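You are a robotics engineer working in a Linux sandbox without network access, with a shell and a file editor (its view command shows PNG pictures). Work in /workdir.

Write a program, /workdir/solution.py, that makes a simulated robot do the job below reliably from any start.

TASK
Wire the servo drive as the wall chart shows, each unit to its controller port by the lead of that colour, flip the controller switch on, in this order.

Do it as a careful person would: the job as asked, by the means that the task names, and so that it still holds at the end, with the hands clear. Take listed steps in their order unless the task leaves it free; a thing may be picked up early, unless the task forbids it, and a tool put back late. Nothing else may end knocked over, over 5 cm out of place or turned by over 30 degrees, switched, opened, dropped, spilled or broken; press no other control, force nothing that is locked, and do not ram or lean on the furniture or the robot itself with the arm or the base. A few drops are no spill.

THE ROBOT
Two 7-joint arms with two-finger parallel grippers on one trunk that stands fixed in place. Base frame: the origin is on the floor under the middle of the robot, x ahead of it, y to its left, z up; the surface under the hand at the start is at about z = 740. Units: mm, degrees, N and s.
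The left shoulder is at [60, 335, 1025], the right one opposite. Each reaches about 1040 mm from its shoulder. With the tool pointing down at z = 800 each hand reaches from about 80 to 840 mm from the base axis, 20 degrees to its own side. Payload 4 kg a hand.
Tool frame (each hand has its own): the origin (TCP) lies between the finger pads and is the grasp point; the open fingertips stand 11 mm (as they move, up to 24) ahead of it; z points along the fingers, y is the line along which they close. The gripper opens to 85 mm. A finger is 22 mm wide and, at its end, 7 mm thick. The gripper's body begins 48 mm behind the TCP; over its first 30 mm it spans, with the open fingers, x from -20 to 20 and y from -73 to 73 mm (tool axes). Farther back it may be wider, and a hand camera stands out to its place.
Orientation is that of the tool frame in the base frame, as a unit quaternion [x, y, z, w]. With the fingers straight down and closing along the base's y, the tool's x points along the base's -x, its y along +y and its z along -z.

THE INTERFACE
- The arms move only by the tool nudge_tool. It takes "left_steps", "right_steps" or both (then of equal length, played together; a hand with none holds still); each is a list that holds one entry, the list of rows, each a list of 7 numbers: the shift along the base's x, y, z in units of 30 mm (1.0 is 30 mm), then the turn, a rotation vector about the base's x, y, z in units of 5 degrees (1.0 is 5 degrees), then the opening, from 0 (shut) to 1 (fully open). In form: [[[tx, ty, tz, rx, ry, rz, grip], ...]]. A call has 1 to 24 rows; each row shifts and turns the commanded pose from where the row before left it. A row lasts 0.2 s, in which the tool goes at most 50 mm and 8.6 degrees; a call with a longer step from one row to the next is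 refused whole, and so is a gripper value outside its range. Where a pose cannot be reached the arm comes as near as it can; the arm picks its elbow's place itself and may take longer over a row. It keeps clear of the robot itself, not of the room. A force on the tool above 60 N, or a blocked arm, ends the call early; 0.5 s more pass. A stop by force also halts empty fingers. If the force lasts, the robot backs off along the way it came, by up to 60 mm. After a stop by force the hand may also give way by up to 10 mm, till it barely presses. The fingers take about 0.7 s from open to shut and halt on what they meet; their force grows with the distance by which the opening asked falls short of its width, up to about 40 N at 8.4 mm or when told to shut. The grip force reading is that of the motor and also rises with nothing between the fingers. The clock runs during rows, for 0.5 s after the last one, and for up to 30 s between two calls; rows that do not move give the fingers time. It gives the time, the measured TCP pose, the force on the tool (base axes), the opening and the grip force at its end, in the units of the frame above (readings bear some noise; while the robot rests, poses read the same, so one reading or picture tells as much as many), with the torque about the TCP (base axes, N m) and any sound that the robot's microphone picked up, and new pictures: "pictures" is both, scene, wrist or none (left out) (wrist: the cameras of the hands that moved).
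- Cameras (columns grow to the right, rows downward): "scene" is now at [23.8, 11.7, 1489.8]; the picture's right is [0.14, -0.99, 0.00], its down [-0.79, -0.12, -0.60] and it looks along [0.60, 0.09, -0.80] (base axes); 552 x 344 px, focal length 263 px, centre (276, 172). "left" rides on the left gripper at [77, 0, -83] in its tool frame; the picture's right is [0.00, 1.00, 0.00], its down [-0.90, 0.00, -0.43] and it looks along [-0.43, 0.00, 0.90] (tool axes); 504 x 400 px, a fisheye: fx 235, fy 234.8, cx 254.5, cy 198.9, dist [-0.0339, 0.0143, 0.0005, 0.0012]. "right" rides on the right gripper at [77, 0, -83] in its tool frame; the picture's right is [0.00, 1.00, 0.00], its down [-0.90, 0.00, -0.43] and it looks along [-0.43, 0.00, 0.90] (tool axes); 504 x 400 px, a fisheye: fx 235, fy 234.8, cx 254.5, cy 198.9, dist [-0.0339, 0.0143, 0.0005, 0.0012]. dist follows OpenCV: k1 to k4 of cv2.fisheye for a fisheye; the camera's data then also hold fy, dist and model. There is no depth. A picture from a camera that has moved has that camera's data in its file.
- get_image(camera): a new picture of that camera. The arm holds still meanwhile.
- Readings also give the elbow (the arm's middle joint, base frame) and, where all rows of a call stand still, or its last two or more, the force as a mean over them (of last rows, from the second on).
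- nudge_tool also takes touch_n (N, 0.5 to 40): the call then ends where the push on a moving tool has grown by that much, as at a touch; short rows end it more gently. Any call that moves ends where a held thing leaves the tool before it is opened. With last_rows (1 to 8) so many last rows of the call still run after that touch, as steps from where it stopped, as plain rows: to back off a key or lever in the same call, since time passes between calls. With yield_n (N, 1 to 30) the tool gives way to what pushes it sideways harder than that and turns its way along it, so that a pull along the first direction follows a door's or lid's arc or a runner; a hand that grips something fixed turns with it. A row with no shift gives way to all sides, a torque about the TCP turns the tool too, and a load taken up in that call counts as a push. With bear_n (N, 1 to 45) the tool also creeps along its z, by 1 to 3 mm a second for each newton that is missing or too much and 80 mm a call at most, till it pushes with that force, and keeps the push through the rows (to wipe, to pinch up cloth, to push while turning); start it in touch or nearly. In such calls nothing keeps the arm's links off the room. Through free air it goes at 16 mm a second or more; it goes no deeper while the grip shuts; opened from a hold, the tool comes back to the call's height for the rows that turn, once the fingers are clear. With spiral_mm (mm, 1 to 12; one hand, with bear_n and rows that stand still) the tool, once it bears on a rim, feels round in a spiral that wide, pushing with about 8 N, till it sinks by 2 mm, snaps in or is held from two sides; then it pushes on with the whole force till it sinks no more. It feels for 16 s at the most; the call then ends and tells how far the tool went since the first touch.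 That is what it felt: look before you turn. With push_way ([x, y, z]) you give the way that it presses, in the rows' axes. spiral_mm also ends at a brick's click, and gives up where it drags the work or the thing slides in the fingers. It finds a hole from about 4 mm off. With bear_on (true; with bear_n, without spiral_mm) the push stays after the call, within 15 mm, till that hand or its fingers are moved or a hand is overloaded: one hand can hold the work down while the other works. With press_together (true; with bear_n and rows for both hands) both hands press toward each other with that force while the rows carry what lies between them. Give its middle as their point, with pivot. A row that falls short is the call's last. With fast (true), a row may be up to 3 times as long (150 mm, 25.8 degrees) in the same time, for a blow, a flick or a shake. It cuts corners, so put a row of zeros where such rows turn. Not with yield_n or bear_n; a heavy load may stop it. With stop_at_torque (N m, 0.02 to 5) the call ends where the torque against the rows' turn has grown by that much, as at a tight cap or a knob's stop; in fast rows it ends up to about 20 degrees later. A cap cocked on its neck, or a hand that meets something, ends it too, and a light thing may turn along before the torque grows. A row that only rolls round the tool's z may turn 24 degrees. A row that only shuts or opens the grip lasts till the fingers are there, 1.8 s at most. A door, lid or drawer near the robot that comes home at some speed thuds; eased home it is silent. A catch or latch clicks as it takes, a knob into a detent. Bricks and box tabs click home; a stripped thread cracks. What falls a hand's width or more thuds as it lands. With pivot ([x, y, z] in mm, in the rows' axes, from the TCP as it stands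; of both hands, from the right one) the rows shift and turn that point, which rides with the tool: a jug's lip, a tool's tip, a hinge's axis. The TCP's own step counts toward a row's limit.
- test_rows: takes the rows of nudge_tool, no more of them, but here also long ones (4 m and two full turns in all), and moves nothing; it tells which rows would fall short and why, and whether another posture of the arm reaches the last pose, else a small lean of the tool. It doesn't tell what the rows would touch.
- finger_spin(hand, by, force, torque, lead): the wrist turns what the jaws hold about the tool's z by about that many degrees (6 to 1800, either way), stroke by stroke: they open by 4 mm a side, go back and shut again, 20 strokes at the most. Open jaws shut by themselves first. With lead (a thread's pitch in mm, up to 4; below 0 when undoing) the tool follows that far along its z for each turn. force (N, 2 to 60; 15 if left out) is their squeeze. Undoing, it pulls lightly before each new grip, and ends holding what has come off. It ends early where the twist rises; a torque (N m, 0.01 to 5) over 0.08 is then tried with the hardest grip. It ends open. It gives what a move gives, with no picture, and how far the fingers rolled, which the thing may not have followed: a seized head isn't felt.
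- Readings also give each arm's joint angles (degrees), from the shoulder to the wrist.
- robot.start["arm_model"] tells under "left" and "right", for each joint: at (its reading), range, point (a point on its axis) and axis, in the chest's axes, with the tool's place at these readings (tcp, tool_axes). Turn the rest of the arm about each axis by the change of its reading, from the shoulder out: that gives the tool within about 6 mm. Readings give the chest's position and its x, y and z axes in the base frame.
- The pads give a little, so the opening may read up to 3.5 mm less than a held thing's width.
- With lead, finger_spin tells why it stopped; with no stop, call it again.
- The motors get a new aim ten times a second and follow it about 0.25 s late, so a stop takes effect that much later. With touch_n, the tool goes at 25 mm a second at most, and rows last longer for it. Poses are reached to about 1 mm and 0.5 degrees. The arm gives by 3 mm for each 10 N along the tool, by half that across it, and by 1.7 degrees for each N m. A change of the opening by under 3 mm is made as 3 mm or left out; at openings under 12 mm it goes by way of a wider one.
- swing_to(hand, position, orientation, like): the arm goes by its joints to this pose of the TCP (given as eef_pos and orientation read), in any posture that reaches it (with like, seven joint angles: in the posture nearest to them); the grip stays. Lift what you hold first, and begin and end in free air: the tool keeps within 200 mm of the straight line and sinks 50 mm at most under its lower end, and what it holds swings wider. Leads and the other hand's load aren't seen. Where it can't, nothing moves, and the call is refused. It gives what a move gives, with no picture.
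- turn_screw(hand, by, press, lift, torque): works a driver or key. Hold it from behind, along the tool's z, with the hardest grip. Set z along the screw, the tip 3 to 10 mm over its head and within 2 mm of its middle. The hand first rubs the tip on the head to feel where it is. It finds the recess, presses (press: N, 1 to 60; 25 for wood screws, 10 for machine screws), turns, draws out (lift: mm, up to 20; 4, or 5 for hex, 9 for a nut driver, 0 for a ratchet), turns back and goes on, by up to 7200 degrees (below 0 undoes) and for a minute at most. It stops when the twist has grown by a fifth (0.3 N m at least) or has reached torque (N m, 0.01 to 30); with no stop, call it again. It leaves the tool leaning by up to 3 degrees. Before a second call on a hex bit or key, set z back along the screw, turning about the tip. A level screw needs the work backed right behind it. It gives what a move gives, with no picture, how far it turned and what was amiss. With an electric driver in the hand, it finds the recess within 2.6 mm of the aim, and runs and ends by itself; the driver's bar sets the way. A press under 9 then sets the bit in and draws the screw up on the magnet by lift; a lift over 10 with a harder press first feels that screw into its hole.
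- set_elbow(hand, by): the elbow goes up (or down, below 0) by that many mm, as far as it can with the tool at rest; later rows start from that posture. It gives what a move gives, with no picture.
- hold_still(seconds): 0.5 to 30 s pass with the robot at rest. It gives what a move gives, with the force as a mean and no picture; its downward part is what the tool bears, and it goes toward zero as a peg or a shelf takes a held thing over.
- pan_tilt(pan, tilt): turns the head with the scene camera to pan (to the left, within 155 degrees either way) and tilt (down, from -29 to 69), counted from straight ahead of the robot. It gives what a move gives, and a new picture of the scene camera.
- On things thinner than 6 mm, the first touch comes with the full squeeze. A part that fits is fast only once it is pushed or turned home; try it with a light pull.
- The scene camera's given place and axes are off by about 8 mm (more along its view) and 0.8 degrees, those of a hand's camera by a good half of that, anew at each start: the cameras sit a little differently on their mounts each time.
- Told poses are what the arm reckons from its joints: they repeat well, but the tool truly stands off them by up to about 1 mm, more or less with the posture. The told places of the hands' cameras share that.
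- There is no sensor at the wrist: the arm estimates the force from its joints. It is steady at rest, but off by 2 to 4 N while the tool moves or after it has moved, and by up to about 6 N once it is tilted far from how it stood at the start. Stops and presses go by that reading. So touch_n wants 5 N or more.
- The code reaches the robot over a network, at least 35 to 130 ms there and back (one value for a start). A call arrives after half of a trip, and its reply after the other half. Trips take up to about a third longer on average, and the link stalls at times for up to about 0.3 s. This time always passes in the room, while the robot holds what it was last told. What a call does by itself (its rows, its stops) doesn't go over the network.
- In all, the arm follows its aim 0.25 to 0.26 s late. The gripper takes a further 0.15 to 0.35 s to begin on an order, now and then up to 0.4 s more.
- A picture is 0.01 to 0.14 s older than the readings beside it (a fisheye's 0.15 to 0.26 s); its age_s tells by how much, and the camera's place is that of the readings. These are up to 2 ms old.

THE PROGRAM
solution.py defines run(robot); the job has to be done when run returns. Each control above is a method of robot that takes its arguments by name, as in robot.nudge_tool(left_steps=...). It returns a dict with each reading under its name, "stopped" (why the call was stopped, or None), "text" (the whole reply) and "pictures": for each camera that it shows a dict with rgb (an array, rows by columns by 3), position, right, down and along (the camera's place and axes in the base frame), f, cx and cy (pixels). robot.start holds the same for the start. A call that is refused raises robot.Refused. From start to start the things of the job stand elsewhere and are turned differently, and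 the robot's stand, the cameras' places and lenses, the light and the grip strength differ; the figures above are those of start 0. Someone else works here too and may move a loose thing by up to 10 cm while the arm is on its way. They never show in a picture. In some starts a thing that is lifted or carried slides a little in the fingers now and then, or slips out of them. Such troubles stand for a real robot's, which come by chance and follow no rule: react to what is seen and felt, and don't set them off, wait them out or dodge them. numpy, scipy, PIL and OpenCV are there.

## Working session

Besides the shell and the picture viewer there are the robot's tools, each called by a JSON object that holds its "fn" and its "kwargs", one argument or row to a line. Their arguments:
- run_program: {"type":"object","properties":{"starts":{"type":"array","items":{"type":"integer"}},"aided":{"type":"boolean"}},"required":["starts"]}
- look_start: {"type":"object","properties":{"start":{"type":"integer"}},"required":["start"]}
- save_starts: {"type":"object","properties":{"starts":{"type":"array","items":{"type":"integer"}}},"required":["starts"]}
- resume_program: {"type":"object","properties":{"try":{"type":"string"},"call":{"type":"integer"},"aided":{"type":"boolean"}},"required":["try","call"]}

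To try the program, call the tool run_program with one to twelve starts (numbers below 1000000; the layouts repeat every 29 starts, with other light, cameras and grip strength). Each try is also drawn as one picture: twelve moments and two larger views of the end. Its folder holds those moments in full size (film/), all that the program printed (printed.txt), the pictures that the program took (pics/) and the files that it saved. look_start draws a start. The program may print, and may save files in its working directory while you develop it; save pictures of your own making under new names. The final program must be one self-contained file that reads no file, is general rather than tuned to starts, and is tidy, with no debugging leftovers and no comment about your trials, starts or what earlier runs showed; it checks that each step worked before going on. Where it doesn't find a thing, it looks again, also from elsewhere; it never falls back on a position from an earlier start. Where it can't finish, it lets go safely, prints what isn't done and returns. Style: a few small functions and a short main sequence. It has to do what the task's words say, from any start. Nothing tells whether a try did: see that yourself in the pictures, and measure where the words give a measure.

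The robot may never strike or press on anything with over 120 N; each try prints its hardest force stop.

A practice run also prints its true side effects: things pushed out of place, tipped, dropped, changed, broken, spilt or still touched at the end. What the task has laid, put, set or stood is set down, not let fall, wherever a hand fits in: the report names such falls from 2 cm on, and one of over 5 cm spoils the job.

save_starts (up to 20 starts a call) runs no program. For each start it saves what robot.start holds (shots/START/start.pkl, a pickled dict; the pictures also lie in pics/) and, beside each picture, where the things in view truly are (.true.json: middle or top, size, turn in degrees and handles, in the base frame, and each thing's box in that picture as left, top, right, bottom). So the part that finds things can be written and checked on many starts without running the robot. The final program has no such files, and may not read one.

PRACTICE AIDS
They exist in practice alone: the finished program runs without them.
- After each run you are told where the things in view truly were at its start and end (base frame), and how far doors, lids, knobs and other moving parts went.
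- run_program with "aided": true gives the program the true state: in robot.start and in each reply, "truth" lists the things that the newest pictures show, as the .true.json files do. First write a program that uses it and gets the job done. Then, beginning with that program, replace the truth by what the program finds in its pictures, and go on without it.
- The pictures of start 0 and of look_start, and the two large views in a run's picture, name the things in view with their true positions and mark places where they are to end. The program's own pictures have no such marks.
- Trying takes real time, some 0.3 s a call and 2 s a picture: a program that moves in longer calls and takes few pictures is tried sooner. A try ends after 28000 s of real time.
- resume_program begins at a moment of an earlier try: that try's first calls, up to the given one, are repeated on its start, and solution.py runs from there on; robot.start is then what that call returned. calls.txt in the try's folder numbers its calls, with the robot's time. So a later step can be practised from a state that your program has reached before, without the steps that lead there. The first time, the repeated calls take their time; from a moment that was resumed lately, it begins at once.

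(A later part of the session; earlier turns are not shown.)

View /workdir/tmp/a.png

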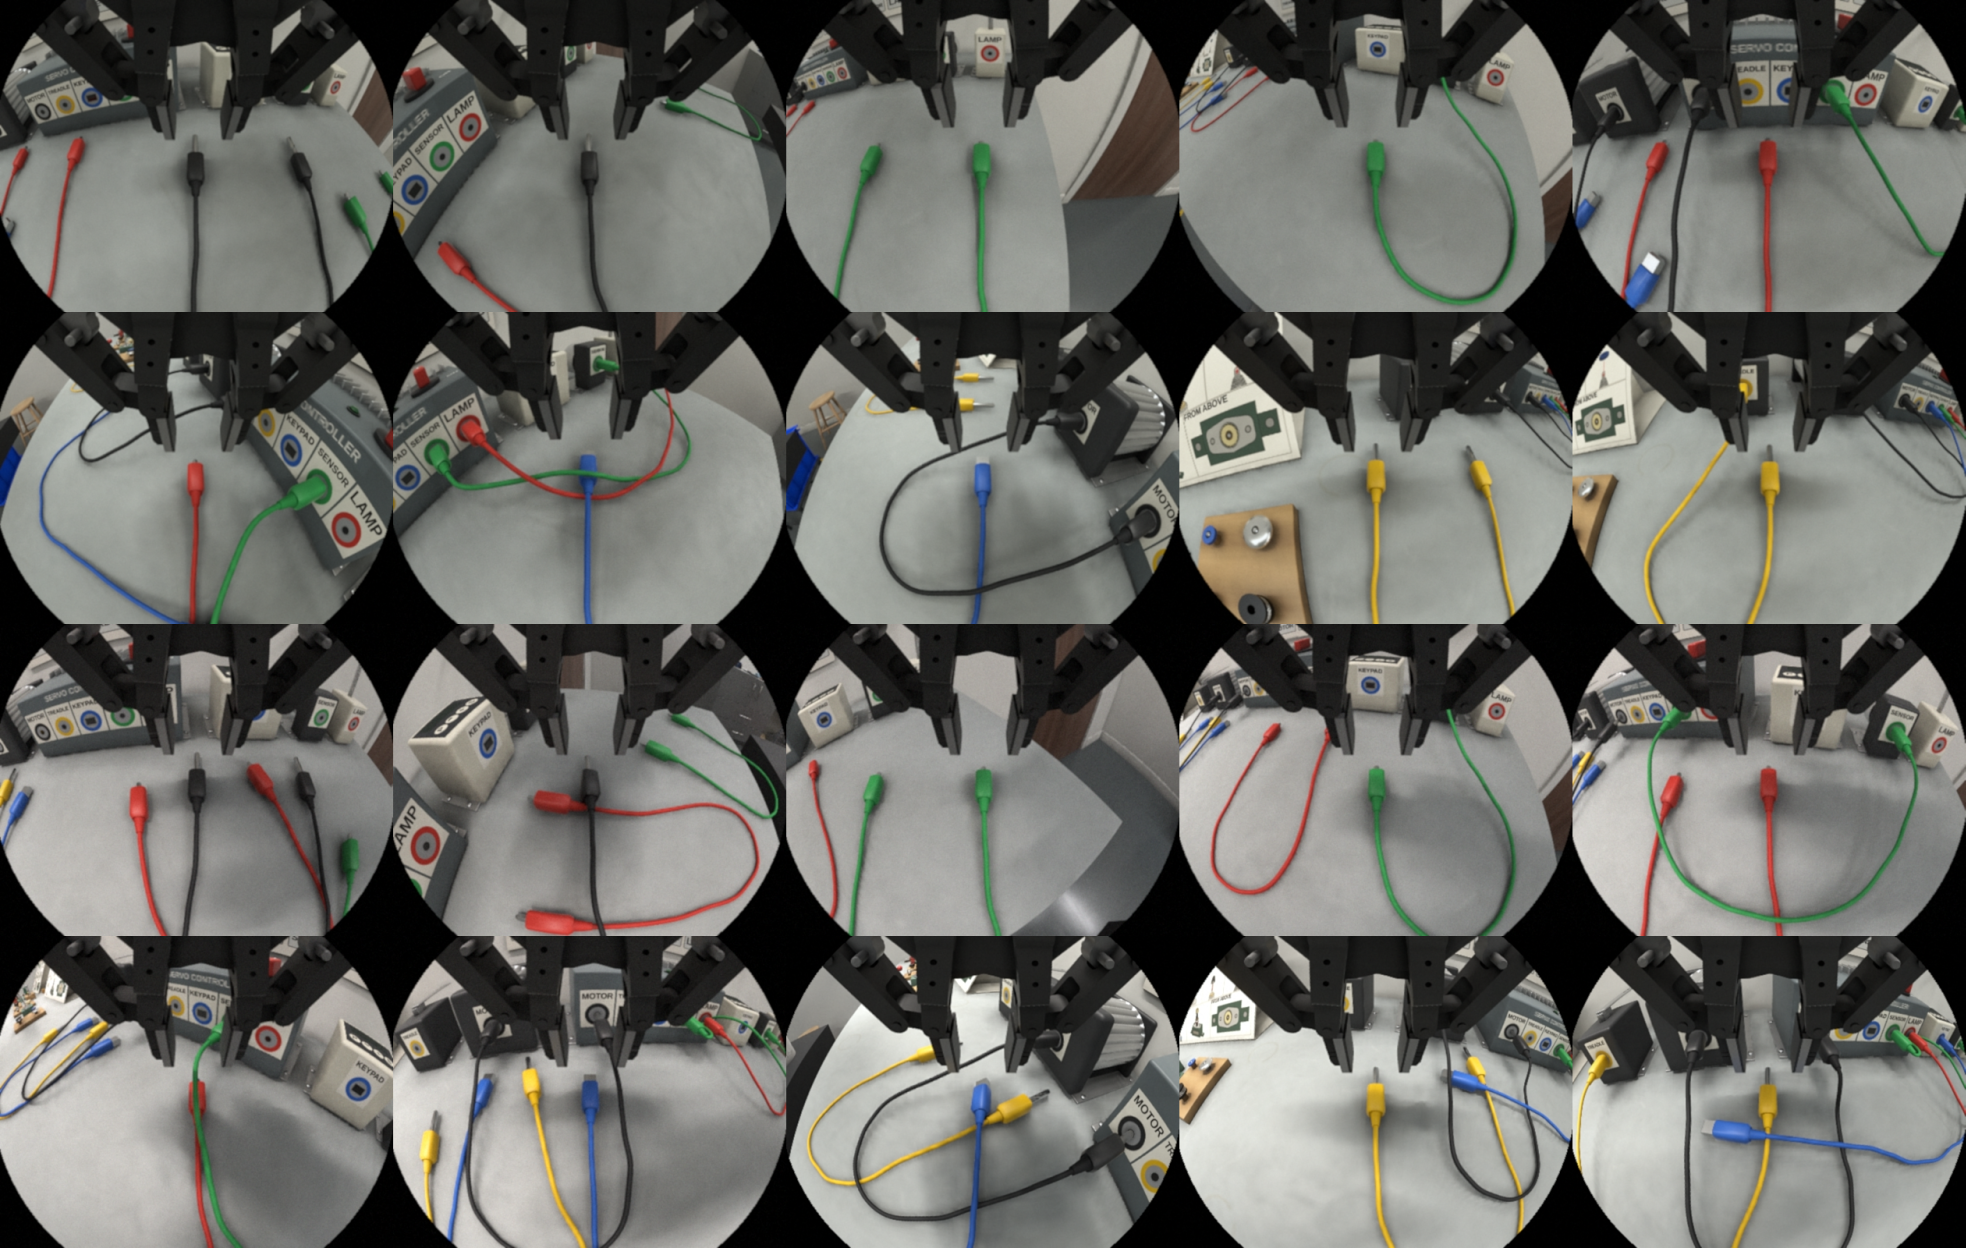

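```bash
cd /workdir; ls; ls dev tmp runs; cat dev/aided.py; cat dev/cam.py
```

```text
dev
pics
runs
shots
solution.py
start0
tmp
dev:
aided.py
base.py
cam.py
e1.py
e2.py
e3.py
kin.py

runs:
003_start0
004_start0
005_start0
005_start25
005_start9
006_start0
006_start12
006_start16
006_start23
006_start25
006_start7
007_start0
007_start12
007_start16
007_start25

tmp:
a.png
b.png
c.png
fix0.pkl
r1.py
r2.py
r3.py
stat.py
up.py
import numpy as np, cv2, time, pickle
from scipy.spatial.transform import Rotation as Rot
DOWN = np.array([[-1.,0,0],[0,1,0],[0,0,-1]])
def turn(ax,a): return Rot.from_euler(ax,a,degrees=True).as_matrix()
def tool(yaw=0,lean=15): return turn('z',yaw)@turn('y',-lean)@DOWN
LOG=open('log.txt','w'); PICS=[]
def log(*a): print(*a,file=LOG,flush=True)
class Hand:
    def __init__(s,robot,name):
        s.robot,s.name,s.side=robot,name,1 if name=='left' else -1
        s.o=robot.start; s.gap=85; s.p,s.R=s.pose()
    def read(s,k): return s.o[f'{s.name}_{k}']
    def pose(s): return np.array(s.read('eef_pos')),Rot.from_quat(s.read('orientation')).as_matrix()
    def rows(s,poses,step):
        p,R=s.p,s.R; rows=[]
        for p1,R1 in poses:
            d=np.array(p1)-p; w=Rot.from_matrix(R1@R.T).as_rotvec(degrees=True)
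            n=int(max(1,np.ceil(np.linalg.norm(d)/step),np.ceil(np.linalg.norm(w)/8)))
            rows+=[[*map(float,d/n/30),*map(float,w/n/5),s.gap/85]]*n; p,R=np.array(p1,float),R1
        return rows
    def play(s,rows,**k):
        while rows:
            s.o=s.robot.nudge_tool(**{s.name+'_steps':[rows[:24]]},**k); rows=rows[24:]
            if s.o['stopped']: break
        s.extra=[l for l in s.o['text'].split('\n') if not l.startswith(('t:','left_','right_','chest','head','left joints','right joints'))]
    def move(s,*poses,gap=None,step=45,still=1,**k):
        if gap is not None: s.gap=gap
        s.play(s.rows(poses,step)+[[0.]*6+[s.gap/85]]*still,**k)
        if poses: s.p,s.R=np.array(poses[-1][0],float),poses[-1][1]
        err=s.pose()[0]-s.p
        if s.o['stopped'] or np.linalg.norm(err)>3 or k: s.p,s.R=s.pose()
        log(f"  {s.name} t={s.o['t']} at {s.read('eef_pos')} err {err.round(1)} F {s.read('wrist_force')} gap {s.read('finger_gap')}",s.extra or '')
    def pic(s,tag):
        s.o={**s.o,**s.robot.get_image(camera=s.name)}; PICS.append((tag,s.name,s.o['pictures'][s.name],s.pose(),s.o.get('truth'),s.read('finger_gap')))
    def reach(s,*poses):
        return 'every row' in s.robot.test_rows(**{s.name+'_steps':[s.rows(poses,5000) if 0 else s.long(poses)]})['text']
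    def long(s,poses):
        p,R=s.p,s.R; rows=[]
        for p1,R1 in poses:
            rows.append([*map(float,(p1-p)/30),*map(float,Rot.from_matrix(R1@R.T).as_rotvec(degrees=True)/5),s.gap/85]); p,R=np.array(p1,float),R1
        return rows
    def home(s): return np.array([420.,s.side*400,1020]),tool()
    def flip(s):
        s.move(([500,s.side*330,1020],tool(0,50)))
        log(s.read('joint angles'))
        p,R=s.home()
        s.o=s.robot.swing_to(hand=s.name,position=list(p),orientation=list(Rot.from_matrix(R).as_quat()),like=[-40,25,-40,105,-150,-45,-20])
        s.p,s.R=p,R; log(s.o['t'],s.read('joint angles'))
PIN={'red':10,'green':10,'blue':13,'yellow':30,'black':30}
SOCK={'red':(-310,-20),'green':(-228,20),'blue':(-123,60),'yellow':(397,100),'black':(262,140)}
def plugs(o,c):
    out=[]
    for t in o['truth']:
        if t['name']==c+' plug':
            yaw=t['yaw']+90; u=turn('z',yaw)[:,0]
            out.append((np.array(t['centre'])+u*(6-PIN[c]/2),(yaw+180)%360-180,t['tilt']))
    return out
def inhand(h,c,tag):
    p,R=h.pose()
    P=min(plugs(h.o,c),key=lambda q:np.linalg.norm(q[0]-p),default=None)
    if P: log('   ',tag,'in tool',((P[0]-p)@R).round(1),P[1:])
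def run(robot):
    L,R=Hand(robot,'left'),Hand(robot,'right')
    sw=[t for t in robot.start['truth'] if 'switch' in t['name']][0]['pivot']
    for h in(L,R): h.flip()
    cur=None
    for c in('black','green','red','blue','yellow'):
        for k,dy in enumerate(SOCK[c]):
            S=np.array([sw[0]-32,sw[1]+dy,786.])
            o=robot.get_image(camera='scene')
            P=[q for q in plugs(o,c) if not(q[0][0]>S[0]-22 and q[0][2]>780)]
            log('==',c,k,S,[(q[0].round(),q[1:]) for q in P])
            if not P: continue
            sgn=np.sign(SOCK[c][0]-SOCK[c][1])
            pos,yaw,_=max(P,key=lambda q:q[0][1]*sgn)
            u=turn('z',yaw)[:,0]; G=pos-7*u+[0,0,20]; G[2]=max(G[2],768); T=S+[-PIN[c]-22,0,20]
            h=L if pos[1]+S[1]>0 else R
            if cur and cur is not h: cur.move(cur.home())
            cur=h
            up=np.array([0,0,1.])
            if not h.reach((G+up*80,tool(yaw)),(G,tool(yaw)),(G+up*70,tool(yaw)),(T+[-10,0,30],tool()),(T+[PIN[c],0,0],tool())): log('UNREACHABLE'); continue
            h.move((G+up*90,tool(yaw)),(G+up*50,tool(yaw)),gap=32); h.pic('pre '+c)
            h.move((G,tool(yaw)),step=20)
            h.move(gap=0); h.pic('shut '+c); inhand(h,c,'shut')
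            h.move((G*[1,1,0]+up*840,tool(yaw)),(T+[-8,0,34],tool()),(T+[-8,0,0],tool()),step=25,still=2); h.pic('front '+c); inhand(h,c,'front')
            h.move(still=3,bear_n=35,spiral_mm=3,push_way=[1,0,0]); inhand(h,c,'in')
            log('    depth',(h.pose()[0]-T).round(1))
            h.move(gap=26)
            h.move((h.p+[-8,0,70],tool()),step=25); h.pic('done '+c)
    cur.move(cur.home())
    robot.get_image(camera='scene')
    pickle.dump(PICS,open('log.pkl','wb'))
import numpy as np, cv2, pickle
from scipy.spatial.transform import Rotation as Rot
from scipy.optimize import least_squares
from scipy.ndimage import map_coordinates
def axes(p): return np.array([p['right'],p['down'],p['along']],float).T
def proj(p,X,fix=np.zeros(6)):
    A=axes(p); u,s,vt=np.linalg.svd(A); A=u@vt
    o=np.array(p['position'])+A@fix[:3]; A=A@Rot.from_rotvec(fix[3:6],degrees=True).as_matrix()
    c=(np.asarray(X,float)-o)@A
    r=np.hypot(c[...,0],c[...,1])+1e-9; th=np.arctan2(r,c[...,2]); k=p['dist']
    d=th*(1+k[0]*th**2+k[1]*th**4+k[2]*th**6+k[3]*th**8)
    return np.stack([p['cx']+p['f']*d*c[...,0]/r,p['cy']+p['fy']*d*c[...,1]/r],-1)
def samp(p,X,fix=np.zeros(6)):
    uv=proj(p,X,fix).astype(np.float32)
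    return cv2.remap(p['rgb'],uv[...,0],uv[...,1],cv2.INTER_CUBIC)
```

```bash
cd /workdir; cat tmp/r2.py; cat tmp/up.py; cat dev/kin.py; cat tmp/r3.py
```

```text
import sys; sys.path.insert(0,'dev')
from cam import *
np.set_printoptions(precision=2,suppress=True,linewidth=200)
L=pickle.load(open('runs/003_start0/log.pkl','rb'))
def tmpl(res):
    g=np.arange(-18,18.01,res); r=np.hypot(*np.meshgrid(g,g))
    t=np.where(r<2.5,0,np.where(r<9,.45,np.where(r<14,0,1))).astype(np.float32)
    m=((r<2.5)|((r>6.5)&(r<17.5))).astype(np.float32)
    return t,m
def find(p,x0,fix):
    ys=np.arange(600,-500,-1.); zs=np.arange(830,740,-1.)
    y,z=np.meshgrid(ys,zs)
    im=samp(p,np.stack([0*y+x0,y,z],-1),fix)
    t,m=tmpl(1)
    s=np.nan_to_num(cv2.matchTemplate(im.min(2).astype(np.float32),t,cv2.TM_CCOEFF_NORMED,mask=m),posinf=0,neginf=0)
    s[s>1]=0
    out=[]
    for i,j in zip(*np.where((s>0.75)&(s==cv2.dilate(s,np.ones((15,15)))))):
        out.append((np.array([x0,ys[j+18],zs[i+18]]),s[i,j]))
    return out
def refine(p,c,fix):
    a=np.linspace(0,2*np.pi,48,endpoint=False); d=np.stack([0*a,np.cos(a),np.sin(a)],-1); r=np.arange(11,17.6,.1)
    for it in range(3):
        uv=proj(p,c+d[:,None]*r[None,:,None],fix)
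        v=map_coordinates(p['rgb'].min(2).astype(float),[uv[...,1],uv[...,0]],order=3)
        lo,hi=v.min(1,keepdims=True),v.max(1,keepdims=True)
        e=r[-1]-((v-lo)/(hi-lo+1e-6)*(r>r[v.argmin(1)][:,None])).clip(0,1).sum(1)*.1
        g=np.gradient(cv2.GaussianBlur(v,(0,0),4,sigmaY=.3),axis=1); e=r[g.argmax(1)]
        s=least_squares(lambda q:d[:,1:]@q[:2]+q[2]-e,[0,0,14],loss='cauchy',f_scale=.3)
        c=c+[0,*s.x[:2]]
    return c,s.x[2],np.sqrt(np.mean(s.fun**2))
fix={'left':np.zeros(6),'right':np.zeros(6)}; x0=684
for rnd in range(2):
    obs=[]
    for i,(tag,h,p,pose) in enumerate(L):
        if h=='scene':continue
        for c,s in find(p,x0,fix[h]):
            c,r,e=refine(p,c,fix[h])
            if rnd: print(i,h,c,round(s,2),round(r,2),round(e,2))
            if e<.35: obs.append((i,h,c,proj(p,c,fix[h])))
    Y=[]
    for o in obs:
        if not any(abs(o[2][1]-y)<15 for y in Y): Y.append(o[2][1])
    Y=np.sort(Y); idx=[np.argmin(abs(Y-o[2][1])) for o in obs]
    def res(q):
        f={'left':q[:6],'right':q[6:12]}; X=q[12:].reshape(-1,3)
        return np.concatenate([np.concatenate([proj(L[o[0]][2],X[k],f[o[1]])-o[3] for o,k in zip(obs,idx)])/.5,q[:12]/np.tile([3,3,3,.4,.4,.4],2)])
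    s=least_squares(res,np.r_[np.zeros(12),np.ravel([[x0,y,785] for y in Y])],loss='soft_l1')
    fix={'left':s.x[:6],'right':s.x[6:12]}; X=s.x[12:].reshape(-1,3); x0=np.median(X[:,0])
    print(fix,X,np.sqrt(np.mean(s.fun**2))*.5)
pickle.dump((fix,X),open('tmp/fix0.pkl','wb'))
import sys,cv2,numpy as np
# up.py out scale files... [crop x0,y0,x1,y1]
def up(f,s,crop=None):
    im=cv2.imread(f)
    if crop: im=im[crop[1]:crop[3],crop[0]:crop[2]]
    return cv2.resize(im,None,fx=s,fy=s,interpolation=cv2.INTER_CUBIC)
if __name__=='__main__':
    out=sys.argv[1]; s=float(sys.argv[2]); cols=int(sys.argv[3]); crop=None
    fs=sys.argv[4:]
    if ',' in fs[0]: crop=[int(v) for v in fs[0].split(',')]; fs=fs[1:]
    ims=[up(f,s,crop) for f in fs]
    h=max(i.shape[0] for i in ims); w=max(i.shape[1] for i in ims)
    rows=(len(ims)+cols-1)//cols
    M=np.zeros((rows*h,cols*w,3),np.uint8)
    for k,i in enumerate(ims):
        M[k//cols*h:k//cols*h+i.shape[0],k%cols*w:k%cols*w+i.shape[1]]=i
        if len(ims)>1: cv2.putText(M,fs[k][-32:],(k%cols*w+3,k//cols*h+14),0,0.45,(0,255,255),1)
    cv2.imwrite(out,M)
import numpy as np, pickle
from scipy.spatial.transform import Rotation as Rot
from scipy.optimize import least_squares
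import sys; sys.path.insert(0,'dev')
from base import tool
d=pickle.load(open('shots/0/start.pkl','rb')); M=d['arm_model']; CH=np.array(d['chest position'])
def fk(h,q):
    m=M[h]; R=np.eye(3); t=np.zeros(3); pts=[]
    for a,p,q0,qi in zip(m['axis'],m['point'],m['at'],q):
        pts.append(R@p+t+CH)
        r=Rot.from_rotvec(np.array(a)/np.linalg.norm(a)*np.radians(qi-q0)).as_matrix()
        t=R@(p-r@p)+t; R=R@r
    return R@m['tcp']+t+CH, R@np.array(m['tool_axes']).T, np.array(pts)
if __name__=='__main__':
    np.set_printoptions(precision=1,suppress=True)
    print(fk('right',[21.7, 53.0, -10.8, 71.5, 21.3, 45.5, 139.1]))
    print(fk('right',[21.7, 53.0, -10.8, 71.5, 21.3-180, -45.5, 139.1-180]))
    print(fk('left',[0]*7)); print(fk('right',[0]*7))
import sys; sys.path.insert(0,'dev')
from cam import *
L=pickle.load(open('runs/003_start0/log.pkl','rb')); fix,X=pickle.load(open('tmp/fix0.pkl','rb'))
P=[((600,-40,747.5),6,(10,2)),((588,-84,748),4,(10,4)),((570,16,747.5),31,(10,3)),((625,-134,747.5),-21,(10,2)),((544,207,748),-23,(13,12))]
rows=[]
for c,yaw,views in P:
    row=[]
    for i in views:
        u,v=np.meshgrid(np.arange(-50,50,.1),np.arange(15,-15,-.1)); a=np.radians(yaw)
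        W=np.stack([c[0]+u*np.cos(a)-v*np.sin(a),c[1]+u*np.sin(a)+v*np.cos(a),0*u+c[2]],-1)
        im=samp(L[i][2],W,fix[L[i][1]]).copy()
        for k in range(0,1000,50): im[:12 if k%100 else 25,k]=0
        for k in range(0,300,50): im[k,:15]=0
        cv2.putText(im,str(np.round(L[i][2]['position']-np.array(c))),(20,290),0,.6,(0,0,0),1)
        row.append(im)
    rows.append(np.hstack(row))
cv2.imwrite('tmp/a.png',np.vstack(rows)[...,::-1])
```

View /workdir/start0/pics/000_scene.png

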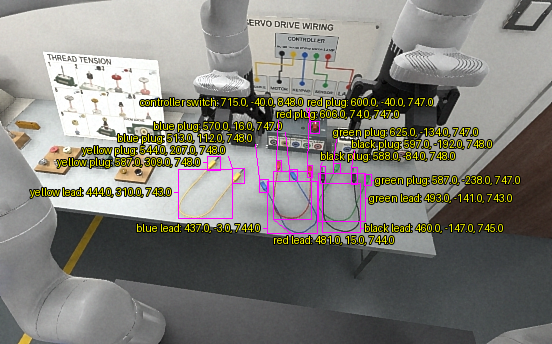

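```bash
cd /workdir; ls runs/007_start12 runs/007_start12/film runs/007_start12/pics | head -60; cat tmp/stat.py; cat shots/0/pics/*scene*.true.json 2>/dev/null | head -c 3000; ls shots/0 shots/0/pics
```

```text
runs/007_start12:
calls.txt
film
film.png
log.pkl
log.txt
pics
printed.txt
solution.py

runs/007_start12/film:
00_0s.png
01_27s.png
02_47s.png
03_62s.png
04_83s.png
05_100s.png
06_120s.png
07_141s.png
08_166s.png
09_182s.png
10_207s.png
11_227s.png

runs/007_start12/pics:
000_left.json
000_left.png
000_right.json
000_right.png
000_scene.json
000_scene.png
007_scene.json
007_scene.png
010_left.json
010_left.png
014_left.json
014_left.png
016_left.json
016_left.png
021_left.json
021_left.png
022_scene.json
022_scene.png
025_left.json
025_left.png
029_left.json
029_left.png
031_left.json
031_left.png
036_left.json
036_left.png
037_scene.json
037_scene.png
041_right.json
041_right.png
045_right.json
045_right.png
047_right.json
047_right.png
052_right.json
import json,pickle,numpy as np
for s in range(29):
    th={}
    seen=set(); L=[]
    for c in ['scene','left','right']:
        for t in json.load(open(f'shots/{s}/pics/000_{c}.true.json'))['things']:
            k=(t['name'],tuple(t['centre']))
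            if k not in seen: seen.add(k); L.append(t)
    d=pickle.load(open(f'shots/{s}/start.pkl','rb'))
    sw=[t for t in L if 'switch' in t['name']]
    print(s,'sw',sw[0]['pivot'] if sw else None, sw[0]['now'] if sw else None, 'L',d['left_eef_pos'],d['left_orientation'],'R',d['right_eef_pos'],d['chest position'],d['head pan, tilt'], d['pictures']['left']['f'],d['pictures']['scene']['f'])
    print('    ',' '.join(f"{t['name'][:3]}({t['centre'][0]:.0f},{t['centre'][1]:.0f},{t['centre'][2]:.0f};{t['yaw']+90:.0f};{t['size'][2]:.0f})" for t in L if 'plug' in t['name']))
    print('   ',set(t['name'] for t in L if 'plug' not in t['name'] and 'lead' not in t['name']))
{"time_s": 0.0, "things": [{"name": "black lead", "centre": [460.0, -147.0, 745.0], "corners": [[403.0, -106.0, 745.0], [402.0, -191.0, 743.0], [563.0, -193.0, 748.0], [554.0, -87.0, 748.0]], "top_z": 748.0, "box": [322, 183, 360, 232]}, {"name": "black plug", "centre": [588.0, -84.0, 748.0], "size": [16.0, 16.0, 72.0], "yaw": -86.0, "tilt": 90, "foot_top_z": [740.0, 756.0], "box": [320, 166, 325, 183]}, {"name": "black plug", "centre": [597.0, -192.0, 748.0], "size": [16.0, 16.0, 72.0], "yaw": -89.0, "tilt": 90, "foot_top_z": [740.0, 756.0], "box": [351, 167, 357, 184]}, {"name": "yellow lead", "centre": [444.0, 310.0, 743.0], "corners": [[373.0, 298.0, 742.0], [513.0, 221.0, 748.0], [556.0, 322.0, 748.0], [398.0, 370.0, 742.0]], "top_z": 748.0, "box": [178, 169, 232, 218]}, {"name": "yellow plug", "centre": [587.0, 309.0, 748.0], "size": [16.0, 16.0, 72.0], "yaw": -113.0, "tilt": 90, "foot_top_z": [740.0, 756.0], "box": [207, 156, 220, 170]}, {"name": "yellow plug", "centre": [544.0, 207.0, 748.0], "size": [16.0, 16.0, 72.0], "yaw": -113.0, "tilt": 90, "foot_top_z": [740.0, 756.0], "box": [232, 168, 244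, 183]}, {"name": "blue lead", "centre": [437.0, -3.0, 744.0], "corners": [[364.0, -6.0, 742.0], [405.0, -70.0, 743.0], [549.0, 3.0, 747.0], [492.0, 97.0, 748.0]], "top_z": 748.0, "box": [267, 181, 317, 233]}, {"name": "blue plug", "centre": [513.0, 112.0, 748.0], "size": [15.0, 15.0, 55.0], "yaw": -55.0, "tilt": 89, "foot_top_z": [740.0, 756.0], "box": [259, 179, 268, 192]}, {"name": "blue plug", "centre": [570.0, 16.0, 747.0], "size": [15.0, 15.0, 55.0], "yaw": -59.0, "tilt": 90, "foot_top_z": [740.0, 755.0], "box": [289, 169, 297, 181]}, {"name": "green lead", "centre": [493.0, -141.0, 743.0], "corners": [[424.0, -160.0, 742.0], [565.0, -229.0, 747.0], [603.0, -126.0, 747.0], [459.0, -78.0, 742.0]], "top_z": 747.0, "box": [318, 173, 365, 221]}, {"name": "green plug", "centre": [625.0, -134.0, 747.0], "size": [15.0, 15.0, 52.0], "yaw": -111.0, "tilt": 90, "foot_top_z": [740.0, 755.0], "box": [333, 163, 340, 173]}, {"name": "green plug", "centre": [587.0, -238.0, 747.0], "size": [15.0, 15.0, 52.0], "yaw": -110.0, "tilt": 90, "foot_top_z": [740.0, 755.0], "box": [364, 174, 371, 185]}, {"name": "red lead", "centre": [481.0, 15.0, 744.0], "corners": [[416.0, 51.0, 746.0], [420.0, -22.0, 744.0], [576.0, -42.0, 747.0], [582.0, 74.0, 747.0]], "top_z": 747.0, "box": [273, 171, 311, 219]}, {"name": "red plug", "centre": [606.0, 74.0, 747.0], "size": [15.0, 15.0, 52.0], "yaw": -89.0, "tilt": 90, "foot_top_z": [740.0, 755.0], "box": [276, 160, 281, 171]}, {"name": "red plug", "centre": [600.0, -40.0, 747.0], "size": [15.0, 15.0, 52.0], "yaw": -84.0, "tilt": 90, "foot_top_z": [740.0, 755.0], "box": [307, 165, 312, 177]}, {"name": "controller switch", "centre": [715.0, -40.0, 848.0], "handles": [[715.0, -40.0, 853.0]], "moves": "turns", "axis": [0.0, 0.0, -1.0], "pivot": [715.0, -40.0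, 838.0], "now": 0.0, "shut_open": [0.0, 90.0], "box": [310, 121, 319, 133shots/0:
pics
start.pkl

shots/0/pics:
000_left.json
000_left.png
000_left.true.json
000_right.json
000_right.png
000_right.true.json
000_scene.json
000_scene.png
000_scene.true.json
```

View /workdir/runs/007_start12/film.png

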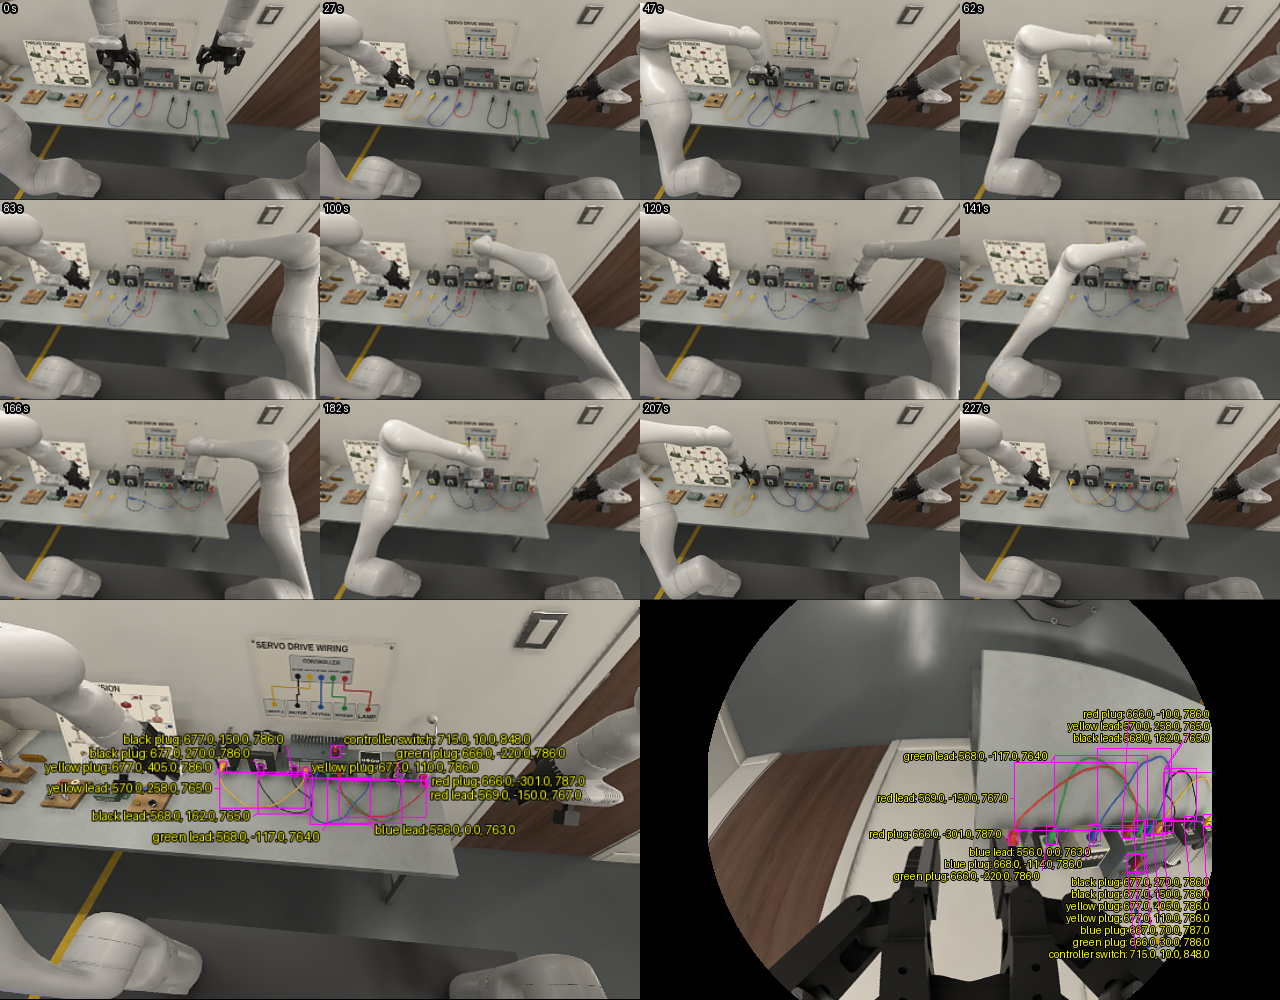

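```bash
cd /workdir; python3 - <<'E'
import json,numpy as np,matplotlib
matplotlib.use('Agg')
import matplotlib.pyplot as plt
fig,ax=plt.subplots(8,4,figsize=(20,16))
for s in range(29):
    seen=set(); L=[]
    for c in ['scene','left','right']:
        for t in json.load(open(f'shots/{s}/pics/000_{c}.true.json'))['things']:
            k=(t['name'],tuple(t['centre']))
            if k not in seen: seen.add(k); L.append(t)
    a=ax.flat[s]; sw=[t for t in L if 'switch' in t['name']]
    if not sw: continue
    sw=sw[0]['pivot']
    for t in L:
        c=t['name'].split()[0]; c={'yellow':'orange'}.get(c,c)
        if 'plug' in t['name']:
            y=np.radians(t['yaw']+90); u=np.array([np.cos(y),np.sin(y)])*t['size'][2]/2; p=np.array(t['centre'][:2])
            a.plot([-(p[1]-u[1]),-(p[1]+u[1])],[p[0]-u[0],p[0]+u[0]],c=c,lw=4)
        elif 'lead' in t['name']:
            C=np.array(t['corners']); a.plot(-C[[0,1,2,3,0],1],C[[0,1,2,3,0],0],c=c,lw=.7)
    for c,ys in {'red':(-310,-20),'green':(-228,20),'blue':(-123,60),'orange':(397,100),'black':(262,140)}.items():
        for y in ys: a.plot(-(sw[1]+y),sw[0]-32,'o',c=c)
    a.set_title(str(s),fontsize=9,pad=1); a.set_aspect('equal'); a.set_xlim(-550,500); a.set_ylim(200,720)
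plt.tight_layout(); plt.savefig('tmp/a.png',dpi=90)
E
```

```text
Traceback (most recent call last):
  File "<stdin>", line 1, in <module>
ModuleNotFoundError: No module named 'matplotlib'
```

```bash
cd /workdir; cat > tmp/lay.py <<'E'
import json,numpy as np,cv2
COL={'red':(0,0,220),'green':(0,160,0),'blue':(220,60,0),'yellow':(0,190,230),'black':(0,0,0)}
W,H,k=400,200,0.38
M=np.full((8*H,4*W,3),255,np.uint8)
for s in range(29):
    seen=set(); L=[]
    for c in ['scene','left','right']:
        for t in json.load(open(f'shots/{s}/pics/000_{c}.true.json'))['things']:
            kk=(t['name'],tuple(t['centre']))
            if kk not in seen: seen.add(kk); L.append(t)
    sw=[t for t in L if 'switch' in t['name']]
    if not sw: print(s,'nosw'); continue
    sw=sw[0]['pivot']; ox,oy=s%4*W,s//4*H
    P=lambda x,y:(int(ox+W/2+10-y*k),int(oy+10+(700-x)*k))
    cv2.rectangle(M,(ox,oy),(ox+W,oy+H),(200,200,200))
    for t in L:
        c=COL.get(t['name'].split()[0])
        if 'plug' in t['name']:
            y=np.radians(t['yaw']+90); u=np.array([np.cos(y),np.sin(y)])*t['size'][2]/2; p=np.array(t['centre'][:2])
            cv2.line(M,P(*(p-u)),P(*(p+u)),c,4,cv2.LINE_AA)
        elif 'lead' in t['name']:
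            cv2.polylines(M,[np.array([P(*q[:2]) for q in t['corners']])],True,c,1,cv2.LINE_AA)
    for c,ys in {'red':(-310,-20),'green':(-228,20),'blue':(-123,60),'yellow':(397,100),'black':(262,140)}.items():
        for y in ys: cv2.circle(M,P(sw[0]-32,sw[1]+y),4,COL[c],-1)
    cv2.putText(M,str(s),(ox+3,oy+H-5),0,.5,(0,0,0))
cv2.imwrite('tmp/a.png',M)
E
python3 tmp/lay.py
```

```text
(no output)
```

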